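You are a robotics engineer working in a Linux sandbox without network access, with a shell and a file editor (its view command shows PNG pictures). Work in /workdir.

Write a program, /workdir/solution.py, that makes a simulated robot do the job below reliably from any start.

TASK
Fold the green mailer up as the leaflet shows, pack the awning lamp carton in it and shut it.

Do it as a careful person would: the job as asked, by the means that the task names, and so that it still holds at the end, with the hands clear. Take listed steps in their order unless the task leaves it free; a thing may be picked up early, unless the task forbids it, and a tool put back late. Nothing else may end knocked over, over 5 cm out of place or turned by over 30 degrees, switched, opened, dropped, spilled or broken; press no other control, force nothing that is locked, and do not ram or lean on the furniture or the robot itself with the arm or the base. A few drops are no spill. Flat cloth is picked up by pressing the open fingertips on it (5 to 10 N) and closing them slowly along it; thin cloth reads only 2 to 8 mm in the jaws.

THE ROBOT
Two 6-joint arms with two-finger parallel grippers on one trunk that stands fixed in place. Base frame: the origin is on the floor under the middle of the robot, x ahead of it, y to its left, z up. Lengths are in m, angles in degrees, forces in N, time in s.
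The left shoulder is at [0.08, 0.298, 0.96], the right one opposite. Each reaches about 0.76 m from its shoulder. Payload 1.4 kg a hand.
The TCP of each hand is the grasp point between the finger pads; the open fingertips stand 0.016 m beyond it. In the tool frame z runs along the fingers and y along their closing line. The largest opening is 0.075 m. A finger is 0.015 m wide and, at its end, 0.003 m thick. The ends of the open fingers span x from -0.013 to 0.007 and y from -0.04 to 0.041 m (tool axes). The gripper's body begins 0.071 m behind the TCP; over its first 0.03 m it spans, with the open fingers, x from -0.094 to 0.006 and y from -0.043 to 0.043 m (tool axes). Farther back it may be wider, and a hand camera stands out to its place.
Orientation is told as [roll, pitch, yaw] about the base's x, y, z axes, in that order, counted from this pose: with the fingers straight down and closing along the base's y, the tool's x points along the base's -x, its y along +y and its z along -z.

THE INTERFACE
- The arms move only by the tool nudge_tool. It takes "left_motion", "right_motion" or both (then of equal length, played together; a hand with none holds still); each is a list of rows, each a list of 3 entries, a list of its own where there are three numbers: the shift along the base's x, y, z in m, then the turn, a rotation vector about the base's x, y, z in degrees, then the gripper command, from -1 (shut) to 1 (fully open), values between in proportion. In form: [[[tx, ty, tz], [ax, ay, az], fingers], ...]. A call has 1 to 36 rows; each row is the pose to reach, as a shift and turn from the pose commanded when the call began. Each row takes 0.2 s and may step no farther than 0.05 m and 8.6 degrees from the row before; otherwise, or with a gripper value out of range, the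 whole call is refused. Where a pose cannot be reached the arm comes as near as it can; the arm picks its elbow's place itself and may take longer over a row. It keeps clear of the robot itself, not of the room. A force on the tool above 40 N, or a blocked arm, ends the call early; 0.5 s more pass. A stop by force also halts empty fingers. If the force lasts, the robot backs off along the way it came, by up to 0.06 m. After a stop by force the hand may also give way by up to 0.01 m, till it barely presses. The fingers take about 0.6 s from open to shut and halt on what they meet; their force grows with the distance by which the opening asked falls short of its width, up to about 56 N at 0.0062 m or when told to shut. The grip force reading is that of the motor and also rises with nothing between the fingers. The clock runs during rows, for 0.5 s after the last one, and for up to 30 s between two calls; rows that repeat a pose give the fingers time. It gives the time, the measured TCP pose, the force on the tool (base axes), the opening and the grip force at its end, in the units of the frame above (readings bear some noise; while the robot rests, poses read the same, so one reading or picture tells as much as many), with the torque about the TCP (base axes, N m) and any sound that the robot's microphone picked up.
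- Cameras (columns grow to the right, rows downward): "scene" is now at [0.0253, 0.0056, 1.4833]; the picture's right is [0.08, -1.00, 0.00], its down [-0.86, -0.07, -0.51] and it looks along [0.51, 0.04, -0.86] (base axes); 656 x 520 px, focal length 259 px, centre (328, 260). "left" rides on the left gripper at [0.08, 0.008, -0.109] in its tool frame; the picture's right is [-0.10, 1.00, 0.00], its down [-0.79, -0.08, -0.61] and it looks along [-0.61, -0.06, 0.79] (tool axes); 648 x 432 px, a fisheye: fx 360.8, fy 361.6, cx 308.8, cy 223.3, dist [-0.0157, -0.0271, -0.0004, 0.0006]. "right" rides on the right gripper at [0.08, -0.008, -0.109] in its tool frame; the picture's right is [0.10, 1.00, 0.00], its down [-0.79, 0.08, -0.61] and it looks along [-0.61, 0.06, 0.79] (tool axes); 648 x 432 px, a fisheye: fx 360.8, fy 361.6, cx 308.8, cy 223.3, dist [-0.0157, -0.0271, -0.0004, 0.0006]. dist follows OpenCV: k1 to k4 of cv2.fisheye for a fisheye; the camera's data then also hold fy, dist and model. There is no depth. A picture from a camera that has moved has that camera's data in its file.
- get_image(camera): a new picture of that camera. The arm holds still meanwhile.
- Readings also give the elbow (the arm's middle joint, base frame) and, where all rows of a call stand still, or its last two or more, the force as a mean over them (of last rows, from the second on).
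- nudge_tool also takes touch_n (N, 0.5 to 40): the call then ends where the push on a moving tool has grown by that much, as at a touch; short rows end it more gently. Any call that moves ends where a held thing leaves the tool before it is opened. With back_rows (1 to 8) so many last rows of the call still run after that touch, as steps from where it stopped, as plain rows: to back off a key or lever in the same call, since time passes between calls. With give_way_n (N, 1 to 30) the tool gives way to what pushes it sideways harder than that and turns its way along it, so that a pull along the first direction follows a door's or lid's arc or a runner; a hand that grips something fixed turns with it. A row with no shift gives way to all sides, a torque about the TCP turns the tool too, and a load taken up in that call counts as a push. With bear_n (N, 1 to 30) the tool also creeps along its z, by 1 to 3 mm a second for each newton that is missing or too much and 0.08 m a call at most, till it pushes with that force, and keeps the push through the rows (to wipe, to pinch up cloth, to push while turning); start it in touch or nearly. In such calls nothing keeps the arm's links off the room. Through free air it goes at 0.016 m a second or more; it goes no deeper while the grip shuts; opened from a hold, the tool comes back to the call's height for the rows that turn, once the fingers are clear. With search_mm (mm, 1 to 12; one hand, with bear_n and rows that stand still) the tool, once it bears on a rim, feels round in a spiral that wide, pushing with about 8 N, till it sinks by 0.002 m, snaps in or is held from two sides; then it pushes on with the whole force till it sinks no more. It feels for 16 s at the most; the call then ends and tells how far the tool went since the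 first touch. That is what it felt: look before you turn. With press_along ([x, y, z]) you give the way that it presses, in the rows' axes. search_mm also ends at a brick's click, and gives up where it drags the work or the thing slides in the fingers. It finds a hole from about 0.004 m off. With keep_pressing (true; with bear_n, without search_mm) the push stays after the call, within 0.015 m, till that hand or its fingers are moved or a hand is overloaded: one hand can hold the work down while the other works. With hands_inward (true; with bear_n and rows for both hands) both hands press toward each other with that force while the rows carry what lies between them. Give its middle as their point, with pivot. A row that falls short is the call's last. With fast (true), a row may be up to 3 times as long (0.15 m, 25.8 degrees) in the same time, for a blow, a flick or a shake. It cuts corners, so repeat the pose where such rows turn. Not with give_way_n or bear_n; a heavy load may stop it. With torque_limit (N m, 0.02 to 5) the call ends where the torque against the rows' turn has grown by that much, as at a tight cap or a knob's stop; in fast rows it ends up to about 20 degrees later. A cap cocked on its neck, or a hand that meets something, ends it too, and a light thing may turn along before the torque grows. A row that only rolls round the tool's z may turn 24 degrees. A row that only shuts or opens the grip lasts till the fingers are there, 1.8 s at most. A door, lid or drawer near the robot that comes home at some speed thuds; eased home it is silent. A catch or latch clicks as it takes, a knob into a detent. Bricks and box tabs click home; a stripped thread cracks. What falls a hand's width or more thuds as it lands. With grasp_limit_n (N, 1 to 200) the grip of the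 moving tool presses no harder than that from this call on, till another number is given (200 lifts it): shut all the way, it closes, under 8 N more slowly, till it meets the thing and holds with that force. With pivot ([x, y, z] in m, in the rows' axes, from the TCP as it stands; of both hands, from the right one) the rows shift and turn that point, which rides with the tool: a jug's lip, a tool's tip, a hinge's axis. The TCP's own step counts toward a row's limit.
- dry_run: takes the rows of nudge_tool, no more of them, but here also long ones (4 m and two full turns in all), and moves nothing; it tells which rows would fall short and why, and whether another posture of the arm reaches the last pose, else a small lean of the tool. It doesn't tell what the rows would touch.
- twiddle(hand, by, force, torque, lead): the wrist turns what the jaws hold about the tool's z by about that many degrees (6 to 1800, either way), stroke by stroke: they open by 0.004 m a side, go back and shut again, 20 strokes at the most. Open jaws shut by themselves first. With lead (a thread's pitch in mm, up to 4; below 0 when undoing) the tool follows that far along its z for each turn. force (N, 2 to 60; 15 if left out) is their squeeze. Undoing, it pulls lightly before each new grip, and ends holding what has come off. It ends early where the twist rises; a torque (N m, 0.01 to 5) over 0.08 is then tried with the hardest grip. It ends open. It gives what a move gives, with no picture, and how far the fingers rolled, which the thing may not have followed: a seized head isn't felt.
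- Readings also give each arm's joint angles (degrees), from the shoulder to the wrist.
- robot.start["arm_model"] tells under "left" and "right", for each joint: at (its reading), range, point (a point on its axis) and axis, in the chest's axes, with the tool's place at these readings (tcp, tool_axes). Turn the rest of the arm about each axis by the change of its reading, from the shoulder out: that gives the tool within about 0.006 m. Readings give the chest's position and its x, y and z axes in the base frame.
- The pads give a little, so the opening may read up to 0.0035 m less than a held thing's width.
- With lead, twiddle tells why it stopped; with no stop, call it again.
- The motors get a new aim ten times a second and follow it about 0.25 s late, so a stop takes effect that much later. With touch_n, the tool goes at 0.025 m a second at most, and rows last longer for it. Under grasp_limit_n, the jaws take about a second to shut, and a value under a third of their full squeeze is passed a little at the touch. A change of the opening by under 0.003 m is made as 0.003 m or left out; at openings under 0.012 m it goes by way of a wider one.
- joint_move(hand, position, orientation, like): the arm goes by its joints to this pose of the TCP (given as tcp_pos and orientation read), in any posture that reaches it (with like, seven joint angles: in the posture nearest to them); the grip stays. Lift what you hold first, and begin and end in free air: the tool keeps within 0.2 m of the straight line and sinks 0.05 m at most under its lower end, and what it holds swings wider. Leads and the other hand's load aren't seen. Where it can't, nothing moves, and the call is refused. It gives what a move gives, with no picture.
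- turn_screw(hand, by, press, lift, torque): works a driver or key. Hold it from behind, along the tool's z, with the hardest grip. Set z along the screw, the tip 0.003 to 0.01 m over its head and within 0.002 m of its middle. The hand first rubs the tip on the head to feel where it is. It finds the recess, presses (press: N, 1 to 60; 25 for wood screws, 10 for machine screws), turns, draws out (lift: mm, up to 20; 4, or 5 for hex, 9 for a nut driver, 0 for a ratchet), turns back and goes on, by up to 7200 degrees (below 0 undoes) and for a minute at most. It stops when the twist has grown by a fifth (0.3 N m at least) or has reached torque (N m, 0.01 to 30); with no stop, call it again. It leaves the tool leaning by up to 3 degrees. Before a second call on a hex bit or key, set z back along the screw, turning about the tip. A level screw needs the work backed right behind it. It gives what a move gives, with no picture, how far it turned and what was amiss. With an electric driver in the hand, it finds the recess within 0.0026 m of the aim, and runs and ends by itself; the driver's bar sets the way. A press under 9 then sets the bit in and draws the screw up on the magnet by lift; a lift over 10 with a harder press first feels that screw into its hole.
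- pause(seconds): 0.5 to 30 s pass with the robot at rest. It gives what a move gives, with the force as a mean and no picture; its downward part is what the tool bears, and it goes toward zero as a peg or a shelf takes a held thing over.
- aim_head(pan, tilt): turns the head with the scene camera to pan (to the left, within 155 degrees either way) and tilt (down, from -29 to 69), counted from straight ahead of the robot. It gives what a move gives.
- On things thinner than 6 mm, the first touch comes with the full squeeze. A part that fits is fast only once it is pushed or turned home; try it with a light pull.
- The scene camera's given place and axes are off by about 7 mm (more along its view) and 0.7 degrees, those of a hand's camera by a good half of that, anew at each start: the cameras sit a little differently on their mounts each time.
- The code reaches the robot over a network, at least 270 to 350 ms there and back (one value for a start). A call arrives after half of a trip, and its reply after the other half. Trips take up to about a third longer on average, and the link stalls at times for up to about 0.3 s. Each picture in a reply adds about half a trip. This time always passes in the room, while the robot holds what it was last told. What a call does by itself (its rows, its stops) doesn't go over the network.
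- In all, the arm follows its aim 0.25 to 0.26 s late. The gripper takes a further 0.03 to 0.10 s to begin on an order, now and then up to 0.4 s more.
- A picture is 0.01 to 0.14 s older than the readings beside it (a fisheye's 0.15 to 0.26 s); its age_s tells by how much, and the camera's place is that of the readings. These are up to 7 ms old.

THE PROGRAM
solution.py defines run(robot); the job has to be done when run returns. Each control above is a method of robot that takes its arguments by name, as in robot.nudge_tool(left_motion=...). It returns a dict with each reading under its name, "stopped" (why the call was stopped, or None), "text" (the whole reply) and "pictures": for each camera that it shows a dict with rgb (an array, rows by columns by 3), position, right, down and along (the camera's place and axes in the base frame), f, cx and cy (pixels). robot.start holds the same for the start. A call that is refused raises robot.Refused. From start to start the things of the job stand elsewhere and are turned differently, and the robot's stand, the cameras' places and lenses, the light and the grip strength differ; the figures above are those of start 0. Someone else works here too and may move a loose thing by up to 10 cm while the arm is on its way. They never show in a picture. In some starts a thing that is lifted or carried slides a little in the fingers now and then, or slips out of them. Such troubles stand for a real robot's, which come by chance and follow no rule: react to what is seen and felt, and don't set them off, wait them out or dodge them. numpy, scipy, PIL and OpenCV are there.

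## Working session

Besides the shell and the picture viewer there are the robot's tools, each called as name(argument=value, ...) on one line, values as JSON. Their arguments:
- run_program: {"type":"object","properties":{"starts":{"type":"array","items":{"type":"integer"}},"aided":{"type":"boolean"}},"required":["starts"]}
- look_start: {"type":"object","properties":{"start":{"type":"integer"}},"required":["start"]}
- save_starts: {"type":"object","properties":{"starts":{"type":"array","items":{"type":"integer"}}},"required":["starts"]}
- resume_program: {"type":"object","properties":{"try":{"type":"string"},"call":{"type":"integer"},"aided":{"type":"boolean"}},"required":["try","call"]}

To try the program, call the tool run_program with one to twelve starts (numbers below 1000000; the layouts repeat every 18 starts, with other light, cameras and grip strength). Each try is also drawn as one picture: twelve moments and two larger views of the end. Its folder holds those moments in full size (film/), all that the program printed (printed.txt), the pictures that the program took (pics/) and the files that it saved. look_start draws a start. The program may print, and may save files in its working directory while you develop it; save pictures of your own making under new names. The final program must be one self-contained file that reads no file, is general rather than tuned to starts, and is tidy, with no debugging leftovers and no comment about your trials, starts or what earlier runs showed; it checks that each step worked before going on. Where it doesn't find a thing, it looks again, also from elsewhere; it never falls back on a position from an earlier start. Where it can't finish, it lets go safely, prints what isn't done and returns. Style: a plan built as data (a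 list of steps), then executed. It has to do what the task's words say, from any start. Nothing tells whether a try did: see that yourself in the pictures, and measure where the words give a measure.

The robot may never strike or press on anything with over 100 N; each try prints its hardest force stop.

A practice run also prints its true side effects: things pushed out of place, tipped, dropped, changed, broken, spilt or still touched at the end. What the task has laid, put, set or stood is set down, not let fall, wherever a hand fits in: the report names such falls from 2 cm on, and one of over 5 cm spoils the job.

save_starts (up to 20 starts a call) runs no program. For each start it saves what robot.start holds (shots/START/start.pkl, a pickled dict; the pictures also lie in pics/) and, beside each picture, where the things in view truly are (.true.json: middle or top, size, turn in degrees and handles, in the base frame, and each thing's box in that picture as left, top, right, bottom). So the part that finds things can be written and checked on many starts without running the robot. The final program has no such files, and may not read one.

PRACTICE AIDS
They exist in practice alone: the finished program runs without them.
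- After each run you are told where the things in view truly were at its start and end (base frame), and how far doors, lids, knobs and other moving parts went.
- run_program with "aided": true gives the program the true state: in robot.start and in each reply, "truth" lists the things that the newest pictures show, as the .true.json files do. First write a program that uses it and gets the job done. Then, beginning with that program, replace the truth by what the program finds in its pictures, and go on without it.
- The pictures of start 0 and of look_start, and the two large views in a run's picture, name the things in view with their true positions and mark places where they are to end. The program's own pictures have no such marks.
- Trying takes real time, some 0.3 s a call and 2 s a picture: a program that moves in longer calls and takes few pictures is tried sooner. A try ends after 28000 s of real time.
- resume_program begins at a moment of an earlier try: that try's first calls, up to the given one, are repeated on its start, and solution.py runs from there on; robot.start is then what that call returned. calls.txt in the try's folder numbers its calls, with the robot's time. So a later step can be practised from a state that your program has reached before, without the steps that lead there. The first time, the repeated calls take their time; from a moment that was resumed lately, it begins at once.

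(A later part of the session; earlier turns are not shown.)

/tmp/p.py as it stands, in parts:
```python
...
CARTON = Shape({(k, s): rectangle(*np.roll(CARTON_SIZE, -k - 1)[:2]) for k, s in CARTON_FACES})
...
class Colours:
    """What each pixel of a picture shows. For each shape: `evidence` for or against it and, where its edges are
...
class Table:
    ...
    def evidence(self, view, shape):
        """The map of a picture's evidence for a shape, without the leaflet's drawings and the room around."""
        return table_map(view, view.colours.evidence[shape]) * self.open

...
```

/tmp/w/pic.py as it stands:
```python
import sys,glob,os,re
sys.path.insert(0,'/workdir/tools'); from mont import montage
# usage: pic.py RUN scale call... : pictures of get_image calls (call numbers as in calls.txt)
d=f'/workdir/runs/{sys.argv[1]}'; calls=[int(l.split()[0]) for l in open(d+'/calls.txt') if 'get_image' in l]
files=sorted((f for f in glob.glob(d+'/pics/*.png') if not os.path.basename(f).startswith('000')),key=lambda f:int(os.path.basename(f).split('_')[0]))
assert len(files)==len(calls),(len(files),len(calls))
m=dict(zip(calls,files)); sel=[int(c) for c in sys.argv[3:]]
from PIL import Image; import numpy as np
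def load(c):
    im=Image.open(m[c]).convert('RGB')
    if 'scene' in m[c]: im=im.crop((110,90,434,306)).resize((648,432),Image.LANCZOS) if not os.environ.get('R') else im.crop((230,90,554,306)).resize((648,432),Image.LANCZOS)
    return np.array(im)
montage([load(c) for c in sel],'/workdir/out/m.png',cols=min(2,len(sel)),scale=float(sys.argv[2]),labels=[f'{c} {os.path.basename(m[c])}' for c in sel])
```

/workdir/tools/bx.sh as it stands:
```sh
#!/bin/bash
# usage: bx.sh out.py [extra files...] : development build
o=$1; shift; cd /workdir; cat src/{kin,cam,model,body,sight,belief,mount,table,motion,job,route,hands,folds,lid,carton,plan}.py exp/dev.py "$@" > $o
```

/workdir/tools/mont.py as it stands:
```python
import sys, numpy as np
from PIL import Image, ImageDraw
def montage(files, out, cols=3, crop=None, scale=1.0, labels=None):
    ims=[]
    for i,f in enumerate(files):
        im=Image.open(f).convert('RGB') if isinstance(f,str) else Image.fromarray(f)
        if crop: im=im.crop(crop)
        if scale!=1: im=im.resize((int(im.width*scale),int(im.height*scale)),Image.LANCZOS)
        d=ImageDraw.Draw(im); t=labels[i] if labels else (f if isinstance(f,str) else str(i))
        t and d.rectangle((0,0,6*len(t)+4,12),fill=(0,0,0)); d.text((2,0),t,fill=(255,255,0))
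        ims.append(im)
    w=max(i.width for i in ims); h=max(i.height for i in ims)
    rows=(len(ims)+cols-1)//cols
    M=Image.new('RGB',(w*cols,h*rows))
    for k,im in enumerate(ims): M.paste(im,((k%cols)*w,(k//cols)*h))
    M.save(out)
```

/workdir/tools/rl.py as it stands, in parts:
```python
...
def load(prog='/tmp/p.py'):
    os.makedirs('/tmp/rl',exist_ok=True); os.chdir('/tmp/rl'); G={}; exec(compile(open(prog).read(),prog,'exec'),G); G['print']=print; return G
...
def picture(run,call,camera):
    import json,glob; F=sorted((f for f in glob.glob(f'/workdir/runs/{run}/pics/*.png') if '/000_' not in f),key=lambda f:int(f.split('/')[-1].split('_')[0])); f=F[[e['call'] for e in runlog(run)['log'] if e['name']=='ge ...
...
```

```bash
cd /workdir; cut -c1-220 runs/045_start165/log.txt | head -70; cat /tmp/w/t_cart2.py; cat exp/dev.py
```

```text
    look 5 l [519,345] box[0,-3]+1 carton[-1,-2]-0  
    look 8 r [373,382] box[-2,0]+1 carton[-2,-2]-0  
      plan left right 0.2 [(0.37, 0.17, -90), (0.41, 0.17, -90)]
STAGE 0 lay the blank out and start its side panels
== set_aside r [10] 20s @388,231,-101  
      aside 0.014
    look 11 r [441,250] box[-3,1]+1 carton[-1,-2]-1  
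  taken [15] 32s @388,231,-101 r[202,277,17]w58 
    look 17 r [344,3] box[-3,1]+1  
  set [20] 46s @388,231,-101 r[453,23,13]w51 
    look 21 r [371,0] box[-3,1]+1 carton[473,254]-24  MOVED
== park r [23] 48s @388,231,-101  
== pry l left back ear [24] 55s @388,231,-101  
    look 25 l [511,148] box[-5,-1]+1 carton[-2,-3]-1  MOVED
pry: something has been moved
    look 28 l [523,168] box[-5,-2]+1 carton[-2,-3]-0  
== pry l left back ear [30] 61s @388,231,-101  
    look 31 l [508,149] box[-5,-3]+1 carton[-2,-3]-0  
    look 34 l [509,138] box[-5,-3]+1 carton[-2,-3]-1  
  landed [37] 72s @388,231,-101 l[-142,85,1]w75 
  caught 11 38 0 [38] 76s @388,231,-101 l[-143,87,4]w59 LBE=5
  tilted [39] 79s @388,231,-101 l[-132,87,20]w58 LBE=39
    look 40 l [512,128] box[-5,-2]+1 carton[3,2]+0  
== drag l left back ear [42] 82s @388,232,-100  LBE=14
    look 44 l [534,267] box[-5,-2]+1 carton[3,2]+0  
  pinched [48] 94s @388,206,-100 l[-141,86,41]w2 LBE=55
    look 49 l [526,218] box[-6,-1]+1 carton[0,-2]-0  
  dragged [51] 95s @378,148,-90 l[-140,86,42]w2 
    look 52 l [535,213] box[-6,-1]+1 carton[3,0]+0  
  dragged [54] 98s @375,150,-91 l[-141,86,42]w2 
    look 55 l [533,217] box[-6,-1]+1 carton[1,0]-0  
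  dragged [57] 100s @369,165,-91 l[-141,86,42]w2 
    look 58 l [530,244] box[-5,-1]+1 carton[1,0]-0  
== pry l left inner [60] 103s @369,164,-91  LBE=29
    look 61 l [528,147] box[-5,-1]+1 carton[1,0]-0  
    look 64 l [525,145] box[-5,-1]+1 carton[1,0]-0  
  landed [67] 115s @369,164,-91 l[-215,-5,0]w74 
  caught 11 38 0 [69] 118s @369,166,-91 l[-211,-4,4]w60 LI=6
  tilted [70] 122s @369,166,-91 l[-201,-5,21]w56 LT=8 LI=32
    look 71 l [525,166] box[-6,-1]+1 carton[2,0]+0  
== pry l right back ear [73] 124s @369,165,-91  LT=-0 LI=11
    look 74 l [357,164] box[-6,-2]+1 carton[3,0]+0  
    look 77 l [352,133] box[-7,-2]+1 carton[3,0]+0  
  landed [80] 137s @369,165,-91 l[130,93,1]w75 
  caught 11 38 4 [82] 140s @369,165,-92 l[126,96,4]w61 RBE=6
  tilted [83] 144s @369,166,-92 l[119,97,22]w55 RBE=41
    look 84 l [364,198] box[-6,-2]+2 carton[-2,-2]-0  
== pry l right inner [86] 146s @369,166,-92  RBE=16
    look 87 l [360,222,361,220] box[-6,-2]+1 carton[-1,-2]-1  
    look 90 l [410,184] box[-6,-2]+2 carton[-1,-2]-1  
  landed [93] 158s @369,166,-92 l[203,2,0]w75 
  caught 11 38 0 [95] 161s @370,169,-92 l[201,3,3]w59 RI=6
  tilted [96] 164s @370,169,-92 l[193,2,19]w58 RT=6 RI=34
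    look 97 l [308,275] box[-5,-3]+1 carton[0,-1]-0  
STAGE 1 crease the near back ear
== stand_by l [99] 166s @370,170,-92  RT=-0 RI=11
== hold_blank r [100] 172s @370,170,-92  
    look 102 r [261,247] box[-6,-3]+1 carton[498,275]+3  MOVED
hold_blank: something has been moved
    look 105 r [285,224] box[-6,-3]+1 carton[497,273]+3  
== hold_blank r [107] 182s @370,170,-92  
    look 109 r [257,247] box[-6,-3]+1 carton[497,272]+2  
  holds [114] 194s @370,170,-92 r[24,48,4]w0 
== fold_back_ear l [114] 194s @370,170,-92  
    look 116 l [279,136,277,139] box[-6,-3]+1 carton[496,267]-0  
  started [119] 204s @370,170,-92 l[-146,81,21]w0 r[24,48,4]w0 LBE=45
  stage 100 short -2 gain 1.0 [120] 207s @370,170,-92 l[-110,84,34]w0 r[24,48,4]w0 LBE=102
  stage 135 short -5 gain 0.91 [121] 209s @370,170,-92 l[-87,83,24]w0 r[24,48,4]w0 LBE=146
  stage 170 short 0 gain 0.7 [122] 211s @370,170,-92 l[-75,87,12]w0 r[24,48,4]w0 LBE=171
    look 123 l [289,155,284,154] box[-7,-3]+1 carton[497,262]-1  
import sys,time,re,glob; sys.path.insert(0,'/workdir/tools')
from rl import *
G=load(); globals().update({k:v for k,v in G.items() if k not in('print','load','fit','run')})
ims=[];labels=[]
for run_,c in (('043_start126',402),('043_start143',417),('044_start149',11),('043_start134',414),('043_start143',31),('044_start146',244),('044_start146',389)):
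    look=[l for l in runlog(run_)['looks'] if l['call']==c][0]; job=rebuild(G,run_,look)
    views=[job.view(),*(job.view(s) for s in look['sides'])]; v=views[-1]
    ev=job.table.evidence(v,CARTON); f=job.find_again(v,CARTON,CARTON_FACES,job.carton,12e-4)[0]
    S=[shadow(v.T[:3,3],CARTON,carried(T,CARTON_FACES)) for T in (job.carton,f)]
    print(run_,c,[(round(float((s*(ev<-0.25)).sum()/s.sum()),2),round(float((s*(ev>0.25)).sum()/s.sum()),2)) for s in S])
    im=np.ascontiguousarray(v.rgb).copy()
    for T,col in((job.carton,(255,0,0)),(f,(0,0,255))):
        for n,M in carried(T,CARTON_FACES).items(): cv2.polylines(im,[np.int32(v.project(apply(M,CARTON.rings[n])))],True,col,1)
    ims.append(im); labels.append(f'{run_[-3:]} {c}')
montage(ims[3:],'/workdir/out/m.png',cols=2,scale=0.7,labels=labels[3:])


# ---- development wrapper
import sys,pickle,time,zlib,base64,traceback
np.set_printoptions(precision=4, suppress=True, linewidth=170)
_out=open('log.txt','w'); _print=print
def print(*a): _out.write(' '.join(map(str,a))+'\n'); _out.flush()
SIM=globals().get('SIM')
SHORT={'front wall':'front','back wall':'back','lid':'lid','tuck flap':'flap'}
for _s in SIDES:
    SHORT.update({_s+' front ear':_s+' front ear',_s+' back ear':_s+' back ear',_s+' outer wall':_s+' outer',_s+' wall top':_s+' top',_s+' inner wall':_s+' inner',_s+' lid wing':_s+' wing'})
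ABBR={n:''.join(w[0] for w in n.split()).upper() if ' ' in n else n for n in PANELS}
class D:
    job=None; calls=0; box=None; carton=None; angles={}; tilt=(0,0); shown={}; log=[]; states={}; looks=[]; t=0; planned=None; plan=None; when={}; t0=time.time(); counts=[]; ctilt=0; stage=None
def observe(r):
    D.t=r.get('time_s',D.t)
    for t in r.get('truth') or []:
        n=t['name'][13:]
        if t['name']=='green mailer': D.box=pose(rz(np.radians(t['yaw'])),[t['centre'][0],t['centre'][1],0.74]); D.tilt=(t['tilt'],round(t['centre'][2]*1e3-741.5))
        elif n in SHORT: D.angles[SHORT[n]]=t['now']; D.when[SHORT[n]]=D.calls
        elif 'carton' in t['name']: D.carton=pose(rz(np.radians(t['yaw'])),t['centre']); D.ctilt=t['tilt']
class Spy:
    def __init__(self,robot): self._r=robot; self.Refused=robot.Refused; self.start=robot.start; observe(robot.start)
    def __getattr__(self,name):
        def call(**kw):
            if D.t>globals().get('LIMIT',1500): raise KeyError('too long')
            r=getattr(self._r,name)(**kw); D.calls+=1; observe(r)
            extra=[l for l in r['text'].split('\n') if l.strip() and not l.startswith(('left_','right_','chest','head','time_s','stops so far','left joints','right joints'))]
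            if extra and not r.get('pictures'): print('   TEXT',D.calls,' '.join(extra).replace('out of reach, approached as far as the arm can','SHORT').replace('; the commanded pose is now the measured one','')[:230])
            if not SIM: D.log.append(dict(call=D.calls,name=name,kw=kw,r={k:v for k,v in r.items() if k!='pictures'},want={s:(a.want,a.offset,a.push) for s,a in D.job.arms.items()}))
            return r
        return call
def mm(v): return str((np.asarray(v)*1e3).round().astype(int).tolist()).replace(' ','')
def where(T): return f'{T[0,3]*1e3:.0f},{T[1,3]*1e3:.0f},{bearing(T):.0f}'
def trace(tag,*more):
    job=D.job; B=job.box if D.box is None else D.box; angles=D.angles or job.angle
    def tip(a): return apply(inverse(B)@(SIM.body(a.side+'T') if SIM else a.measured()),vec(0,0,TIP))
    text=' '.join(map(str,(tag,*more)))
    if tag=='option' and any(f.name=='carton_move' for f in traceback.extract_stack()): return
    if tag in('option','travel spare','plan','aside','packing'): return print('     ',text)
    print(('' if tag=='==' else '  ')+f"{text} [{D.calls}] {D.t:.0f}s @{where(B)}"+(f' tilt{D.tilt}' if D.tilt[0] or abs(D.tilt[1])>1 else ''),
          '' if tag=='==' else ' '.join(f"{s[0]}{mm(tip(a))}w{a.opening*1e3:.0f}" for s,a in job.arms.items() if tip(a)[2]<0.12 or a.opening<0.07),
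          ' '.join(f'{ABBR[k]}={v:.0f}' for k,v in angles.items() if abs(v-D.shown.get(k,0))>2.5))
    if SIM and SIM.P.get('contacts'): print('      ',' '.join(f'{a}|{b}:{f:.1f}' for (a,b),f in sorted(SIM.contacts().items(),key=lambda x:-x[1])[:12] if f>0.4 and 'carton' not in a).replace('left','L').replace('right','R'))
    D.shown={k:v if abs(v-D.shown.get(k,0))>2.5 else D.shown.get(k,0) for k,v in angles.items()}
    if SIM and SIM.P.get('film'): SIM.film.append((text[:28],SIM.shot(**SIM.P.get('view',{}))))
    if not SIM and tag in globals().get('PICS',()): [job.robot.get_image(camera=c) for c in ('scene','left','right')]
def freeze(job):
    return pickle.dumps(dict(arms={s:vars(a) for s,a in job.arms.items()},belief=vars(job.belief),mounts=job.mounts,places=job.places,clicks=job.clicks,calls=D.calls))
def thaw(job,st):
    st=pickle.loads(st)
    for s,a in job.arms.items(): vars(a).update(st['arms'][s])
    vars(job.belief).update(st['belief']); job.mounts,job.places,job.clicks,D.calls=st['mounts'],st['places'],st['clicks'],st['calls']; job.recall()
_init,_look,_absorb,_do_step,_make_plan,_survey,_run,_find=Job.__init__,Job.look,Belief.absorb,do_step,make_plan,survey,run,Job.find_again
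def init(self,robot): D.job=self; _init(self,robot)
def absorb(self,view): n=_absorb(self,view); D.counts.append(n); return n
def look(self,*arms):
    D.counts=[]; before=freeze(self); c0=D.calls
    if SIM and SIM.P.get('blind'):
        self.pause(0.2); b=self.belief; b.ranges={}; b.unbent={}; b.x[:3]=*D.box[:2,3],np.radians(bearing(D.box)); b.x[3:6]=*D.carton[:2,3],np.radians(bearing(D.carton))
        for n,k in CREASE_AT.items():
            if n not in b.fixed: b.x[k]=np.radians(D.angles[n])
        for a in arms: b.x[JOINTS_AT[a.side][0]]=solve(a.side,pose(p=SIM.rng.normal(0,SIM.P.get('err',0),3))@SIM.body(a.side+'T'))[0]-a.joints
        self.recall(); return True
    ok=_look(self,*arms); text=''
    D.looks.append(dict(call=c0,before=before,after=freeze(self),sides=[a.side for a in arms],box=D.box,carton=D.carton,angles=dict(D.angles),when=dict(D.when)))
    if D.box is not None:
        E=inverse(D.box)@self.box; text=f'box{mm(E[:2,3])}{bearing(E):+.0f} '
        if self.belief.carton_on_table and D.carton is not None: E=inverse(inverse(D.box)@D.carton)@inverse(self.box)@self.carton; text+=f'carton{mm(E[:2,3])}{(bearing(E)+90)%180-90:+.0f} '
        if SIM: text+=' '.join(a.side[0]+mm(apply(inverse(self.box)@a.measured(),TIP*UP)-apply(inverse(D.box)@SIM.body(a.side+'T'),TIP*UP)) for a in arms)+' '
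        text+=' '.join(f'{ABBR[n]}:{self.angle[n]:.0f}/{v:.0f}' for n,v in D.angles.items() if abs(self.angle[n]-v)>4 and D.when[n]>c0)
    else: text=f'@{where(self.box)}'
    print('    look',c0,''.join(a.side[0] for a in arms),str(D.counts).replace(' ',''),text,'' if ok else 'MOVED'); return ok
Job.__init__,Job.look,Belief.absorb=init,look,absorb
def survey(job):
    if 'STATE' not in globals(): return _survey(job)
    S=pickle.loads(zlib.decompress(base64.b85decode(STATE))); job.table=Table.__new__(Table); vars(job.table).update(S['table']); thaw(job,S['planned']); D.resume=S
def make_plan(job):
    D.planned=freeze(job); D.plan=_make_plan(job); D.index={id(s):(i,k) for i,(_,st) in enumerate(D.plan) for k,s in enumerate(st)}; D.full=list(D.plan); D.skip=None
    if 'STATE' in globals():
        i,k=globals().get('AT') or D.resume['at']; thaw(job,D.resume['state']); D.skip=[id(s) for s in D.plan[i][1][:k]]; del D.plan[:i]
    if SIM and 'upto' in SIM.P: D.plan[:]=[s for s in D.plan if D.full.index(s)<SIM.P['upto']]
    return D.plan
def do_step(job,step):
    if D.skip and id(step)==D.skip[0]: return D.skip.pop(0)
    i=D.full.index(D.plan[0]); k=[id(s) for s in D.full[i][1]].index(id(step)); first=all(at!=(i,k) for at,_ in D.states.values()); D.states.setdefault(D.calls,((i,k),freeze(job)))
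    if k==0 and first and i!=D.stage: print('STAGE',i,D.plan[0][0])
    if SIM and k==0 and i!=D.stage and SIM.P.get('frm')!=i: pickle.dump(dict(world=SIM.snapshot(),table=vars(job.table),planned=D.planned,state=freeze(job),at=(i,0)),open(f'/tmp/snap/{SIM.number}_{i}.pkl','wb'))
    D.stage=i
    return _do_step(job,step)
_recover=recover
def recover(job):
    trace('RECOVER'); D.recovered=getattr(D,'recovered',0)+1
    if D.recovered>(SIM.P.get('recover',9) if SIM else globals().get('RECOVERIES',4)): raise KeyError('too many failures')
    _recover(job)
def run(robot):
    if 'STATE' in globals(): globals()['fit_mount']=lambda *a: None; robot.start['pictures']={s:None for s in SIDES}; _V=View; globals()['View']=lambda p,*a: p and _V(p,*a)
    try: _run(Spy(robot))
    except Exception: print(traceback.format_exc()[-900:])
    job=D.job; B=job.box if D.box is None else D.box
    if D.carton is not None: print('END',' '.join(f'{ABBR[k]}={v:.0f}' for k,v in D.angles.items() if 'ear' not in k and 'top' not in k),'carton',mm((inverse(B)@D.carton)[:3,3]),round(bearing(inverse(B)@D.carton)),f'{D.t:.0f}s')
    if not SIM: pickle.dump(dict(log=D.log,states=D.states,looks=D.looks,planned=D.planned,table=job.table and vars(job.table)),open('log.pkl','wb')); print('real',round(time.time()-D.t0),'cpu',round(time.process_time()))
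    return job
def why(job,arm,w,placed):
    other=job.other(arm); q,told=postures_of(job,arm,w); c=balls(arm.side,q,w.opening); r=BALL_RADIUS-WORKING; P=apply(inverse(job.box),c)
    near=min((float((MAILER.clearance({n:M},P)-r).min()),ABBR[n],int((MAILER.clearance({n:M},P)-r).argmin())) for n,M in placed.items())
    return dict(q=np.degrees(told).round().astype(int).tolist(),body=round(body_clearance(arm.side,balls(arm.side,told,w.opening))*1e3),arm=round(arm_clearance(c,balls(other.side,other.joints+other.offset,other.opening))*1e3),leaf=round((job.table.from_leaflet(c)-BALL_RADIUS).min()*1e3),card=(round(near[0]*1e3),*near[1:]))
```

```bash
cd /workdir; cat tools/rl.py; cat src/sight.py; cat src/belief.py
```

```text
"""replay of real looks. usage: rl.py RUN call [call...]  -> out/m.png (red: estimate, cyan: true angles at the estimated pose)"""
import sys,os,pickle,numpy as np,cv2,functools
sys.path.insert(0,'/workdir/tools')
from mont import montage
def load(prog='/tmp/p.py'):
    os.makedirs('/tmp/rl',exist_ok=True); os.chdir('/tmp/rl'); G={}; exec(compile(open(prog).read(),prog,'exec'),G); G['print']=print; return G
@functools.lru_cache(2)
def runlog(run): return pickle.load(open(f'/workdir/runs/{run}/log.pkl','rb'))
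class Fake:
    def __init__(s,run,entries): s.e=list(entries); s.run=run
    def get_image(s,camera): return dict(pictures={camera:picture(s.run,s.e.pop(0)['call'],camera)})
def picture(run,call,camera):
    import json,glob; F=sorted((f for f in glob.glob(f'/workdir/runs/{run}/pics/*.png') if '/000_' not in f),key=lambda f:int(f.split('/')[-1].split('_')[0])); f=F[[e['call'] for e in runlog(run)['log'] if e['name']=='get_image'].index(call)][:-4]; assert f.endswith(camera); return {**json.load(open(f+'.json')),'rgb':cv2.imread(f+'.png')[:,:,::-1]}
def rebuild(G,run,look,when='before'):
    L=runlog(run); job=G['Job'].__new__(G['Job']); job.arms={s:G['Arm'].__new__(G['Arm']) for s in G['SIDES']}; job.belief=G['Belief'](); job.angle={}; job.attempt=0
    job.table=G['Table'].__new__(G['Table']); vars(job.table).update(L['table']); G['thaw'](job,look[when]); G['D'].job=job
    job.robot=Fake(run,(e for e in L['log'] if e['call']>look['call'] and e['name']=='get_image')); return job
def replay(G,run,look,pre=None):
    job=rebuild(G,run,look); views=[]; v=job.view
    job.view=lambda *a: (views.append(v(*a)),views[-1])[1]
    if pre: pre(job)
    G['_look'](job,*[job.arms[s] for s in look['sides']]); return job,views
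def overlay(G,job,view,sets,scale=2,crop=True):
    job.belief.set_camera(view); im=cv2.resize(np.ascontiguousarray(view.rgb),None,fx=scale,fy=scale,interpolation=cv2.INTER_CUBIC); P=[]
    for angles,col in sets:
        for n,M in G['carried'](job.box,G['fold'](angles)).items():
            p=view.project(G['apply'](M,G['MAILER'].rings[n])); P.append(p)
            if col: cv2.polylines(im,[np.round(((p+0.5)*scale-0.5)*8).astype(np.int32)],True,col,1,cv2.LINE_AA,3)
    P=np.vstack(P)*scale; a=np.maximum(P.min(0)-25,0).astype(int); b=(P.max(0)+25).astype(int)
    return im[a[1]:b[1],a[0]:b[0]] if crop else im
def fit(im,w,h):
    s=min(w/im.shape[1],h/im.shape[0]); im=cv2.resize(im,None,fx=s,fy=s,interpolation=cv2.INTER_AREA); out=np.zeros((h,w,3),np.uint8); out[:im.shape[0],:im.shape[1]]=im[:h,:w]; return out
if __name__=='__main__':
    G=load(); ims=[]; labels=[]; run=None; plain=os.environ.get('PLAIN')
    for a in sys.argv[1:]:
        if '_' in a: run=a; continue
        look=min(runlog(run)['looks'],key=lambda l:abs(l['call']-int(a))); job,views=replay(G,run,look)
        print(run,look['call'],' '.join(f"{G['ABBR'][n]}:{job.angle[n]:.0f}/{v:.0f}" for n,v in look['angles'].items() if abs(job.angle[n]-v)>4))
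        for v in views: ims.append(fit(overlay(G,job,v,[({**job.angle,**look['angles']},None if plain else (0,255,255)),(job.angle,None if plain else (255,0,0))],4 if v.side is None else 2),660,440)); labels.append(f"{run} {look['call']} {v.side}")
    montage(ims,'/workdir/out/m.png',cols=2,labels=labels)


class Colours:
    """What each pixel of a picture shows. For each shape: `evidence` for or against it and, where its edges are
    measured, the pixels that are surely `inside` and `outside` and a `tint` that falls across the edge."""

    def __init__(self, rgb):
        r, g, b = cv2.split(cv2.GaussianBlur(rgb.astype(np.float32), (0, 0), 0.7))
        over_red, over_blue = (g - r) / (g + r + 12), (g - b) / (g + b + 12)
        bright = g > 0.72 * np.percentile(g, 98)
        yellow = (over_blue + 1.7 * over_red > 0.11) & (over_red < np.where(bright, 0.02, -0.04)) & (r > 70)
        olive = (over_red > -0.02) & (over_blue > 0.11) & (over_red <= 0.09) & ~bright & (g > 60)
        green = olive | (over_red > 0.09) & (over_blue > 0.05) & (over_blue > 0.3 * over_red) & (g > 22)
        yellow = ndimage.binary_opening(yellow, np.ones((2, 2)))
        wood = (over_red < -0.025) & (over_blue > 0.07) & (r > 70) & ~yellow
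        label = bright & ~(wood | green | yellow) & ndimage.maximum_filter(yellow, 25)
        clear = wood | (over_red < 0.06) & (g > 100) & ~yellow & ~olive
        green, yellow, wood, label, clear = map(np.float32, (green, yellow, wood, label, clear))
        self.wood, self.light = wood, g
        self.evidence = {MAILER: green - 0.7 * wood - 0.3 * clear, CARTON: yellow + 0.45 * label - 0.5 * (wood + green)}
        self.edges = {MAILER: (green, clear, g - r), CARTON: (yellow + label, wood + green, cv2.GaussianBlur(40 * (yellow + label), (0, 0), 1))}


def fill(size, outlines):
    mask = np.zeros(size, np.uint8)
    for outline in outlines:
        cv2.fillPoly(mask, [np.round(np.clip(outline, -3000, 3000) * 8).astype(np.int32)], 1, shift=3)
    return mask.astype(np.float32)


def silhouette(view, shape, placed):
    """Mask of a shape in a picture; its faces are placed in the base frame."""
    rings = [apply(inverse(view.T) @ M, shape.rings[name]) for name, M in placed.items()]
    return fill(view.rgb.shape[:2], [view.pixels(ring) for ring in rings if ring[:, 2].max() > 0])


CELL, MAP_CORNER, MAP_SIZE = 0.005, vec(-0.1, -1.0), (320, 400)
MAP_POINTS = np.dstack([*(np.indices(MAP_SIZE) * CELL + MAP_CORNER[:, None, None]), np.full(MAP_SIZE, TABLE)])


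def cells(points):
    """Column and row of points in a map of the table."""
    return (points[..., 1::-1] - MAP_CORNER[::-1]) / CELL


def table_map(view, image):
    return sample(image, view.pixels(apply(inverse(view.T), MAP_POINTS)))


def shadow(eye, shape, placed):
    """What a shape hides of the table's map from an eye."""
    rings = [apply(M, shape.rings[name]) - eye for name, M in placed.items()]
    return fill(MAP_SIZE, [cells(eye + ring * (TABLE - eye[2]) / ring[:, 2:]) for ring in rings])


def grown(mask, distance):
    return np.float32(cv2.distanceTransform(np.uint8(mask < 0.5), cv2.DIST_L2, 3) * CELL <= distance)


def locate(eye, evidence, shape, faces, guess, turns):
    """Where a shape fits a map of evidence best, turned from a guess by one of some angles; and the share of it that shows."""
    spectrum, best = np.fft.rfft2(evidence), (-np.inf,)
    for angle in turns:
        T = guess @ pose(rz(np.radians(angle)))
        inside = shadow(eye, shape, carried(T, faces))
        score = np.fft.irfft2(spectrum * np.fft.rfft2(1.5 * inside - 0.5 * grown(inside, 0.015)).conj(), MAP_SIZE)
        shift = np.array(np.unravel_index(score.argmax(), MAP_SIZE))
        if score.max() > best[0]:
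            best = score.max(), T, shift, np.roll(inside, shift, (0, 1))
    _, T, shift, inside = best
    found = (cells(T[:3, 3])[::-1] + shift) % MAP_SIZE * CELL + MAP_CORNER
    return pose(T[:3, :3], (*found, T[2, 3])), np.sum((evidence > 0) * inside) / (inside.sum() + 1)


def search(view, evidence, shape, faces, guess, span):
    """Locates a shape coarsely, within a span of turns either way, and then finely, as it is seen from its new place."""
    for turns in (np.arange(-span, span, 6), np.arange(-30, 31, 5), np.arange(-8, 9, 2), (-1, 0, 1)):
        guess, share = locate(view.T[:3, 3], evidence, shape, faces, guess, turns)
    return guess, share


def rim_points(view, shape, placed, cuts):
    """The points of a shape's rims that lie on its silhouette or, with `cuts`, on a cut edge in plain view.
    Gives their faces, their places, their pixels and the outward direction in the picture."""
    frames = np.array([placed[name] for name in shape.names])[shape.face]
    points = np.einsum("nij,nj->ni", frames[:, :3, :3], shape.points) + frames[:, :3, 3]
    outward, up = np.einsum("nij,nj->ni", frames[:, :3, :3], shape.outward), frames[:, :3, 2]
    sight = view.T[:3, 3] - points
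    facing = np.sum(sight * outward, 1) > 0
    side = np.sign(np.sum(sight * up, 1)) * np.where(facing & ~shape.cut, -1, 1)
    points = points + side[:, None] * up * shape.thickness / 2
    at = view.project(points)
    along = view.project(points + 0.001 * np.cross(outward, up)) - at
    length = np.linalg.norm(along, axis=1)
    normal = along[:, ::-1] * (1, -1) / (length[:, None] + 1e-9)
    normal *= np.sign(np.sum(normal * (view.project(points + 0.001 * outward) - at), 1))[:, None]
    mask = silhouette(view, shape, placed)
    seen = np.all([sample(mask, at + distance * normal) < 0.3 for distance in (2.5, 4.5, 7)], 0)
    if cuts:
        plain = shape.cut & facing & (np.sum(normal * (view.project(points - side[:, None] * up * shape.thickness) - at), 1) > 3)
        for name, M in placed.items():
            eye, local = (apply(inverse(M), p) - (0, 0, shape.thickness / 2) for p in (view.T[:3, 3], points))
            behind = local[:, 2] * np.sign(eye[2]) < -shape.thickness
            plain[behind] &= shape.beside(name, eye + (local[behind] - eye) * eye[2] / (eye[2] - local[behind, 2:])) > 0.002
        seen |= plain
    seen &= (-sight @ view.T[:3, 2] > 0.25 * np.linalg.norm(sight, axis=1)) & (length > 0.1)
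    seen &= np.all((at > 3) & (at < np.array(mask.shape[::-1]) - 4), 1)
    return shape.face[seen], points[seen], at[seen], normal[seen]


def find_edges(images, at, normal, reach):
    """How far along each normal, within its reach, a shape really ends against its background; NaN where that is not seen."""
    steps = np.arange(-np.ceil(reach.max()) - 4, np.ceil(reach.max()) + 4.5)
    inside, outside, tint = (sample(image, at[:, None] + steps[:, None] * normal[:, None]) for image in images)
    fall, share = tint[:, 3:-5] - tint[:, 5:-3], np.abs(steps[4:-4]) / reach[:, None]
    padded = np.pad(fall, ((0, 0), (1, 1)), mode="edge")
    valid = (inside[:, 1:-7] > 0.5) & (outside[:, 6:-2] + outside[:, 7:-1] + outside[:, 8:] > 1.5)
    valid &= (fall >= padded[:, :-2]) & (fall >= padded[:, 2:]) & (fall > 6) & (share <= 1)
    k = np.where(valid, np.minimum(fall, 25) - 12 * share, -1e3).argmax(1)
    a, b, c = (padded[np.arange(len(at)), k + i] for i in range(3))
    offset = steps[4:-4][k] + np.clip(0.5 * (a - c) / np.minimum(a - 2 * b + c, -1e-3), -0.5, 0.5)
    return np.where(valid.any(1), offset, np.nan)


class Canvas:
    """A picture at a coarse scale, on which the mailer's faces are drawn to see how well they explain it:
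    they should cover the green, and their cut edges should lie on edges."""

    def __init__(self, view):
        def coarse(image):
            return cv2.resize(image, None, fx=1 / self.scale, fy=1 / self.scale, interpolation=cv2.INTER_AREA)

        def slope(image):
            return np.hypot(cv2.Sobel(image, -1, 1, 0), cv2.Sobel(image, -1, 0, 1)) / 8

        self.view, self.scale = view, 2 if view.side else 1
        r, g, _ = cv2.split(cv2.GaussianBlur(coarse(np.float32(view.rgb)), (0, 0), 0.6))
        green, near = coarse(view.colours.evidence[MAILER]), np.ones((3, 3))
        within = cv2.erode(cv2.morphologyEx(np.float32(green > 0.4), cv2.MORPH_CLOSE, np.ones((5, 5))), near)
        line = np.clip(np.maximum(slope(np.log(g + 10)) / 0.1, slope((g - r) / (g + r + 12)) / 0.055), 0, 1)
        rim = cv2.dilate(np.float32(green > 0.4), near) * cv2.dilate(np.float32(green < -0.15), near)
        self.for_face, self.for_cut = 0.025 * green, (0.44 * (line - 0.6) * within + 0.15 * rim) / self.scale
        self.rays = np.float32(view.rays((np.dstack(np.indices(green.shape)[::-1]) + 0.5) * self.scale - 0.5))

    def outline(self, name, M):
        """A placed face's outline on the canvas, which of its pieces are cut edges, and its plane."""
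        M = inverse(self.view.T) @ M
        ring = apply(M, MAILER.rings[name])
        pixels = np.clip((self.view.pixels(ring) + 0.5) / self.scale - 0.5, -3000, 3000) if ring[:, 2].max() > 0 else 0 * ring[:, :2] - 9
        return pixels, MAILER.ring_cut[name], np.float32(M[:3, 2] / (M[:3, 2] @ ring[0] + 1e-9))

    def scores(self, placed, moving, turns):
        """How well the mailer explains the picture, for each of some turns of some of its faces."""
        trials = [[self.outline(name, T @ placed[name]) for name in moving] for T in turns]
        pixels, size = np.vstack([outline[0] for trial in trials for outline in trial]), np.array(self.rays.shape[1::-1])
        low, high = np.clip(pixels.min(0) - 2, 0, size - 1).astype(int), np.clip(pixels.max(0) + 3, 1, size).astype(int)
        rays, for_face, for_cut = (image[low[1]:high[1], low[0]:high[0]].copy() for image in (self.rays, self.for_face, self.for_cut))

        def draw(outlines, *layers):
            covered, cut, nearness = (layer.copy() for layer in layers)
            for pixels, is_cut, plane in outlines:
                ring, marks = np.int32(np.round((pixels - low) * 8)), np.zeros(covered.shape, np.uint8)
                covered |= cv2.fillPoly(marks, [ring], 1, shift=3)
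                cv2.polylines(marks, list(np.stack([ring, np.roll(ring, -1, 0)], 1)[is_cut]), False, 2, 2, shift=3)
                near = np.maximum(cv2.transform(rays, plane[None]), 1e-3)
                front = marks * (near * np.float32(0.996 + 0.004 * marks) > nearness)
                cv2.copyTo(near, front, nearness)
                cv2.copyTo(marks >> 1, front, cut)
            return covered, cut, nearness

        blank = np.zeros(for_face.shape, np.uint8)
        still = draw([self.outline(name, M) for name, M in placed.items() if name not in moving], blank, blank, np.float32(blank))
        return np.array([np.vdot(for_face, covered) + np.vdot(for_cut, cut) for covered, cut, _ in (draw(trial, *still) for trial in trials)])


# The places of the unknowns: the mailer's and the carton's poses, the error of the head's camera, each arm's steady
# joint errors and those that pass with its posture, and the crease angles.
MAILER_AT, CARTON_AT, HEAD_AT = np.arange(3), np.arange(3, 6), np.arange(6, 12)
JOINTS_AT = {side: 12 + 12 * k + np.arange(12).reshape(2, 6) for k, side in enumerate(SIDES)}
CREASE_AT = {name: 36 + k for k, name in enumerate(CREASES)}
STEADY_ERROR, PASSING_ERROR = np.radians([1.5, 1.5, 1.5, 3, 3, 3.5]), np.radians([0.3, 0.4, 0.4, 0.7, 0.7, 0.7])
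MOVED_BY = np.array([[name in lineage(face) for name in CREASES] for face in MAILER.names])


def spins(points, axes):
    """Turns about axes through points, as twists."""
    return np.hstack([axes, np.cross(points, axes)])


def slides(directions):
    return np.hstack([0 * directions, directions])


class Belief:
    """What is believed about the things and the robot's errors. A Kalman filter fits it to the edges in the pictures."""

    def __init__(self):
        self.x = np.zeros(36 + len(CREASES))
        self.P = np.diag(np.r_[[1e-3] * 6, 0.007, 0.007, 0.012, [0.014] * 3, np.tile(np.r_[STEADY_ERROR, PASSING_ERROR], 2), [0.01] * len(CREASES)] ** 2)
        self.carton_on_table, self.postures, self.ranges, self.unbent, self.fixed = False, {}, {}, {}, set()

    def mailer(self):
        return place_at(*self.x[:2], np.degrees(self.x[2]))

    def carton(self):
        return place_at(*self.x[3:5], np.degrees(self.x[5])) @ CARTON_LYING

    def angles(self):
        return {name: np.degrees(self.x[k]) for name, k in CREASE_AT.items()}

    def offset(self, side):
        return self.x[JOINTS_AT[side]].sum(0)

    def doubt(self, at, spread):
        self.P[at, at] += np.square(spread)

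    def put(self, at, T, spread=0.01):
        """The mailer or the carton is expected at a pose."""
        self.x[at] = *T[:2, 3], np.radians(bearing(T))
        self.doubt(at, spread * vec(1, 1, 7))
        self.carton_on_table |= at is CARTON_AT

    def bend(self, name, angle, spread, surely):
        """A crease is expected at an angle, but may have stayed anywhere on its way there."""
        before = self.ranges.get(name, self.angles()[name] + vec(-8, 8))
        self.unbent[name] = np.radians(angle) if surely else self.unbent.get(name, self.x[CREASE_AT[name]])
        self.ranges[name] = min(*before, angle - 2 * spread), max(*before, angle + 2 * spread)
        self.x[CREASE_AT[name]] = np.radians(angle)
        self.doubt(CREASE_AT[name], np.radians(spread))

    def take_back(self):
        """The creases that were to be bent since the last look are more likely to have stayed."""
        for name in self.ranges.keys() & self.unbent.keys():
            self.x[CREASE_AT[name]] = self.unbent[name]

    def question(self, names, spread=48):
        """Some creases may stand quite otherwise than believed."""
        for name in set(names) - self.fixed:
            angle = self.angles()[name]
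            self.ranges[name] = angle - spread, angle + spread

    def fix(self, name, angle):
        """A crease is held at an angle by the other panels."""
        k = CREASE_AT[name]
        self.x[k], self.P[k], self.P[:, k], self.P[k, k] = np.radians(angle), 0, 0, 1e-5
        self.fixed.add(name)
        self.ranges.pop(name, None)

    def loosen(self):
        """Allows for what a touch may have done since the last look."""
        self.doubt(MAILER_AT, (0.005, 0.005, 0.025))
        self.doubt(CARTON_AT, (0.003, 0.003, 0.03))
        for name, k in CREASE_AT.items():
            self.doubt(k, np.radians(1.8 if self.raised(name) and "top" not in name else 0.2))

    def raised(self, name):
        """Whether a crease, or the one that it hangs on, is bent and free."""
        angles = self.angles()
        return max(abs(angles[name]), abs(angles.get(PANELS[name][0], 0))) > 4 and name not in self.fixed

    def repose(self, side, joints):
        """The passing errors fade as an arm changes its posture."""
        kept, at = np.exp(-np.linalg.norm(joints - self.postures.get(side, joints)) / 0.7), JOINTS_AT[side][1]
        self.postures[side] = joints
        self.x[at] *= kept
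        self.P[at] *= kept
        self.P[:, at] *= kept
        self.doubt(at, PASSING_ERROR * np.sqrt(1.05 - kept ** 2))

    def set_camera(self, view):
        """Puts a view's camera where it is believed to be; gives the unknowns that move it, and their twists."""
        if view.side is None:
            view.T = view.read @ nudged(self.x[HEAD_AT])
            return HEAD_AT, np.vstack([slides(view.T[:3, :3].T), spins(view.T[:3, 3], view.T[:3, :3].T)])
        tool, points, axes = chain(view.side, view.joints + self.offset(view.side))
        view.T = tool @ view.mount
        return JOINTS_AT[view.side].ravel(), np.tile(spins(points, axes), (2, 1))

    def things(self):
        """Each shape with its placed faces, the unknowns that move it, their twists, and which of them move each face."""
        def on_table(T):
            return np.vstack([slides(np.eye(3)[:2]), spins(T[:3, 3], UP)])

        placed = carried(self.mailer(), fold(self.angles()))
        hinges = [spins(apply(placed[name], (*PANELS[name][1], CARD / 2)), placed[name][:3, :2] @ PANELS[name][2]) for name in CREASES]
        yield (MAILER, placed, [*MAILER_AT, *CREASE_AT.values()], np.vstack([on_table(self.mailer()), hinges]),
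               np.hstack([np.ones((len(placed), 3)), MOVED_BY]))
        if self.carton_on_table:
            yield CARTON, carried(self.carton(), CARTON_FACES), CARTON_AT, on_table(self.carton()), np.ones((6, 3))

    def edges(self, view, shrink, cuts):
        """The edges found in a picture: how the unknowns move them, how far off they lie, their noise and their reach."""
        camera_at, camera_twists = self.set_camera(view)
        found = []
        for shape, placed, at, twists, moved in self.things():
            faces, points, pixels, normal = rim_points(view, shape, placed, cuts)
            slope = np.column_stack([np.sum((view.project(points + 1e-4 * d) - pixels) * normal, 1) / 1e-4 for d in np.eye(3)])
            wrench, J = np.hstack([np.cross(points, slope), slope]), np.zeros((len(points), len(self.x)))
            J[:, at], J[:, camera_at] = wrench @ twists.T * moved[faces], -wrench @ camera_twists.T
            noise = np.hypot(0.5, 0.0007 * np.linalg.norm(slope, axis=1))
            reach = np.maximum(2 * noise + 1.5, shrink * np.minimum(2.5 * np.sqrt(np.sum(J @ self.P * J, 1)), 60))
            offset = find_edges(view.colours.edges[shape], pixels, normal, reach) if len(points) else noise
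            found.append([column[~np.isnan(offset)] for column in (J, offset, noise, reach)])
        return map(np.concatenate, zip(*found))

    def absorb(self, view):
        """Fits the unknowns to a picture, looking for the edges ever nearer; gives the number of edge points that agree."""
        prior, weighing = self.x, np.linalg.inv(self.P)
        for shrink in (1, 0.7, 0.4, 0.2, 0.1, 0):
            J, offset, noise, reach = self.edges(view, shrink, view.side is not None and shrink < 0.5)
            step = np.zeros(len(prior))
            for width in (1, 0.6, 0.4):
                width = np.maximum(width * reach, 2 * noise)
                weight = 0.15 / np.hypot(noise, 0.15 * width) ** 2 / (1 + ((offset - J @ step) / width) ** 2) ** 2
                known = weighing + J.T @ (J * weight[:, None])
                step = np.linalg.solve(known, J.T @ (weight * offset) + weighing @ (prior - self.x))
            self.x = self.x + step
        self.P = np.linalg.inv(known)
        self.set_camera(view)
        return int(np.sum(np.abs(offset - J @ step) < 2 * noise))

    def scan(self, canvases, expected):
        """Tries the creases that are raised or in question at other angles; gives those that fit better there."""
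        angles, jumps = self.angles(), {}
        for name in (name for name in CREASES if (name in self.ranges or self.raised(name)) and "top" not in name):
            mean, spread = expected[name]
            trials = np.r_[angles[name], np.arange(*self.ranges.get(name, (mean - 24, mean + 25)), 4)]
            placed, moving = carried(self.mailer(), fold(angles)), [face for face in PANELS if name in lineage(face)]
            point, axis = crease(name, angles)
            turns = [self.mailer() @ about(point, axis, a - angles[name]) @ inverse(self.mailer()) for a in trials]
            rings = np.vstack([apply(placed[face], MAILER.rings[face]) for face in moving])
            scores = np.array([5e3 * min(apply(T, rings)[:, 2].min() - TABLE + 0.004, 0) for T in turns])
            scores -= np.minimum(((trials - mean) / (spread + 3)) ** 2 / 2, 3 if name in self.ranges else 9)
            scores += sum(canvas.scores(placed, moving, turns) for canvas in canvases)
            if abs(trials[scores.argmax()] - angles[name]) > 4 and scores.max() > scores[0] + 1:
                angles[name] = jumps[name] = trials[scores.argmax()]
        return jumps

    def fit(self, canvases):
        """Fits the unknowns to some pictures, anew where a crease turns out to stand otherwise. Gives how well they then fit."""
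        x, P = self.x.copy(), self.P.copy()
        expected = {name: np.degrees([x[k], np.sqrt(P[k, k])]) for name, k in CREASE_AT.items()}
        for scans_left in (2, 1, 0):
            self.x, self.P = x.copy(), P.copy()
            for canvas in canvases:
                self.absorb(canvas.view)
            for canvas in canvases:
                self.set_camera(canvas.view)
            jumps = self.scan(canvases, expected) if scans_left else {}
            for name, angle in jumps.items():
                k = CREASE_AT[name]
                x[k], P[k], P[:, k], P[k, k] = np.radians(angle), 0, 0, np.radians(3.5) ** 2
            if not jumps:
                break
        self.ranges, self.unbent = {}, {}
        return sum(canvas.scores(carried(self.mailer(), fold(self.angles())), PANELS, [np.eye(4)])[0] for canvas in canvases)
```

```bash
cd /workdir; grep -n "MOVED" runs/045_start165/log.txt | cut -c1-120 | head; grep -n "MOVED" runs/045_start172/log.txt | cut -c1-120 | head -20; python3 /tmp/w/pic.py 045_start165 1.0 22 103
```

```text
11:    look 21 r [371,0] box[-3,1]+1 carton[473,254]-24  MOVED
14:    look 25 l [511,148] box[-5,-1]+1 carton[-2,-3]-1  MOVED
58:    look 102 r [261,247] box[-6,-3]+1 carton[498,275]+3  MOVED
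78:    look 136 r [498,161] box[-6,-2]+2 carton[-1,-2]-0  MOVED
92:    look 156 r [323,208,328,207] box[-6,-2]+2 carton[475,261]-16  MOVED
94:    look 159 r [353,227,354,227] box[-6,-2]+2 carton[1,2]+2  MOVED
96:    look 163 r [310,206,310,206] box[-6,-2]+2 carton[483,270]-9  MOVED
98:    look 166 r [365,204] box[-6,-2]+2 carton[1,1]+1  MOVED
104:    look 178 r [310,217] box[-6,-2]+2 carton[484,265]-10  MOVED
106:    look 181 r [362,216,365,216] box[-6,-2]+2 carton[0,1]+1  MOVED
2:    look 8 r [296,251] box[3,3]+0 carton[28,-327]+50  MOVED
7:    look 12 l [399,149] box[2,2]+0 carton[-1,1]-0  MOVED
49:    look 86 r [223,170] box[2,0]-0 carton[45,-348]+10  MOVED
56:    look 100 l [273,208] box[1,0]-0 carton[1,0]+1  MOVED
109:    look 184 l [310,131] box[2,1]+1 carton[362,-21]+71  MOVED
142:    look 243 l [481,97] box[2,1]+0 carton[0,1]-2 LI:15/19 MOVED
193:    look 315 l [277,109] box[1,0]+1 carton[348,-64]+47  MOVED
204:    look 330 r [390,166,390,166] box[1,0]+1 carton[-2,0]-2 LBE:93/88 MOVED
222:    look 352 l [293,128] box[1,1]-0 carton[351,-67]+39 RT:90/80 RI:90/101 MOVED
266:    look 418 l [423,194] box[2,1]+0 carton[2,-1]-1 LI:90/86 RT:90/83 RI:90/96 MOVED
286:    look 454 r [265,167] box[2,1]+1 carton[347,-58]+55 LI:90/86 RT:93/83 MOVED
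288:    look 457 r [470,153] box[2,1]+1 carton[-2,1]-1 LI:90/86 RT:93/83 MOVED
```

View /workdir/out/m.png

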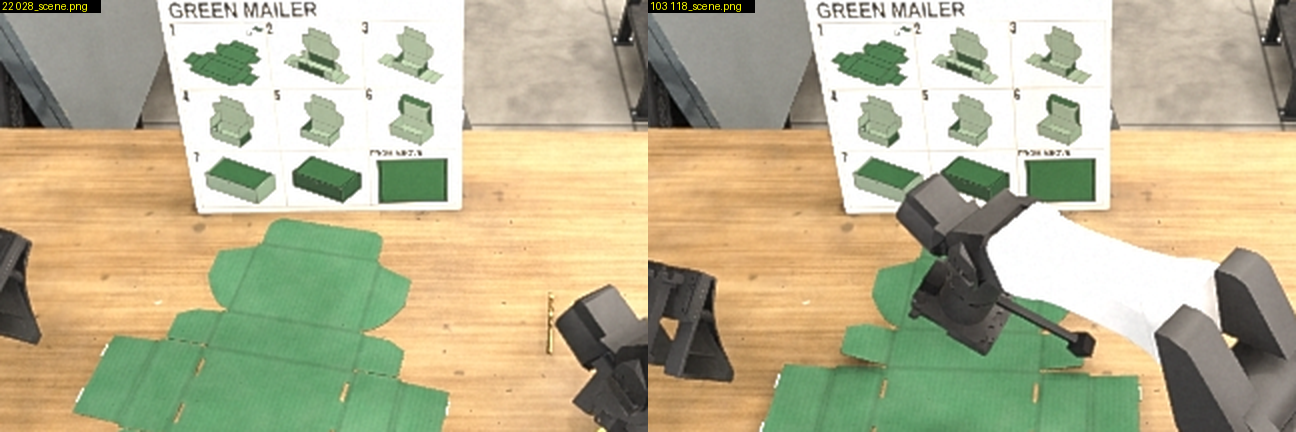

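```bash
cd /workdir; tools/bx.sh /tmp/p.py; cat > /tmp/w/t_col.py <<'E'
import sys; sys.path.insert(0,'/workdir/tools')
from rl import *
G=load(); globals().update({k:v for k,v in G.items() if k not in('print','load','fit','run')})
ims=[];labels=[]
for run_,c in (('045_start165',22),('045_start172',9),('045_start172',185)):
    p=picture(run_,c,'scene'); C=Colours(p['rgb']); e=C.evidence[CARTON]
    im=np.ascontiguousarray(p['rgb']).copy(); ims.append(im.copy()); im[e>0.7]=(255,0,0); im[(e>0.2)&(e<=0.7)]=(0,0,255); ims.append(im); labels+= [run_,'']
montage(ims,'/workdir/out/m.png',cols=2,scale=0.8,labels=labels)
E
python3 /tmp/w/t_col.py
```

```text
(no output)
```

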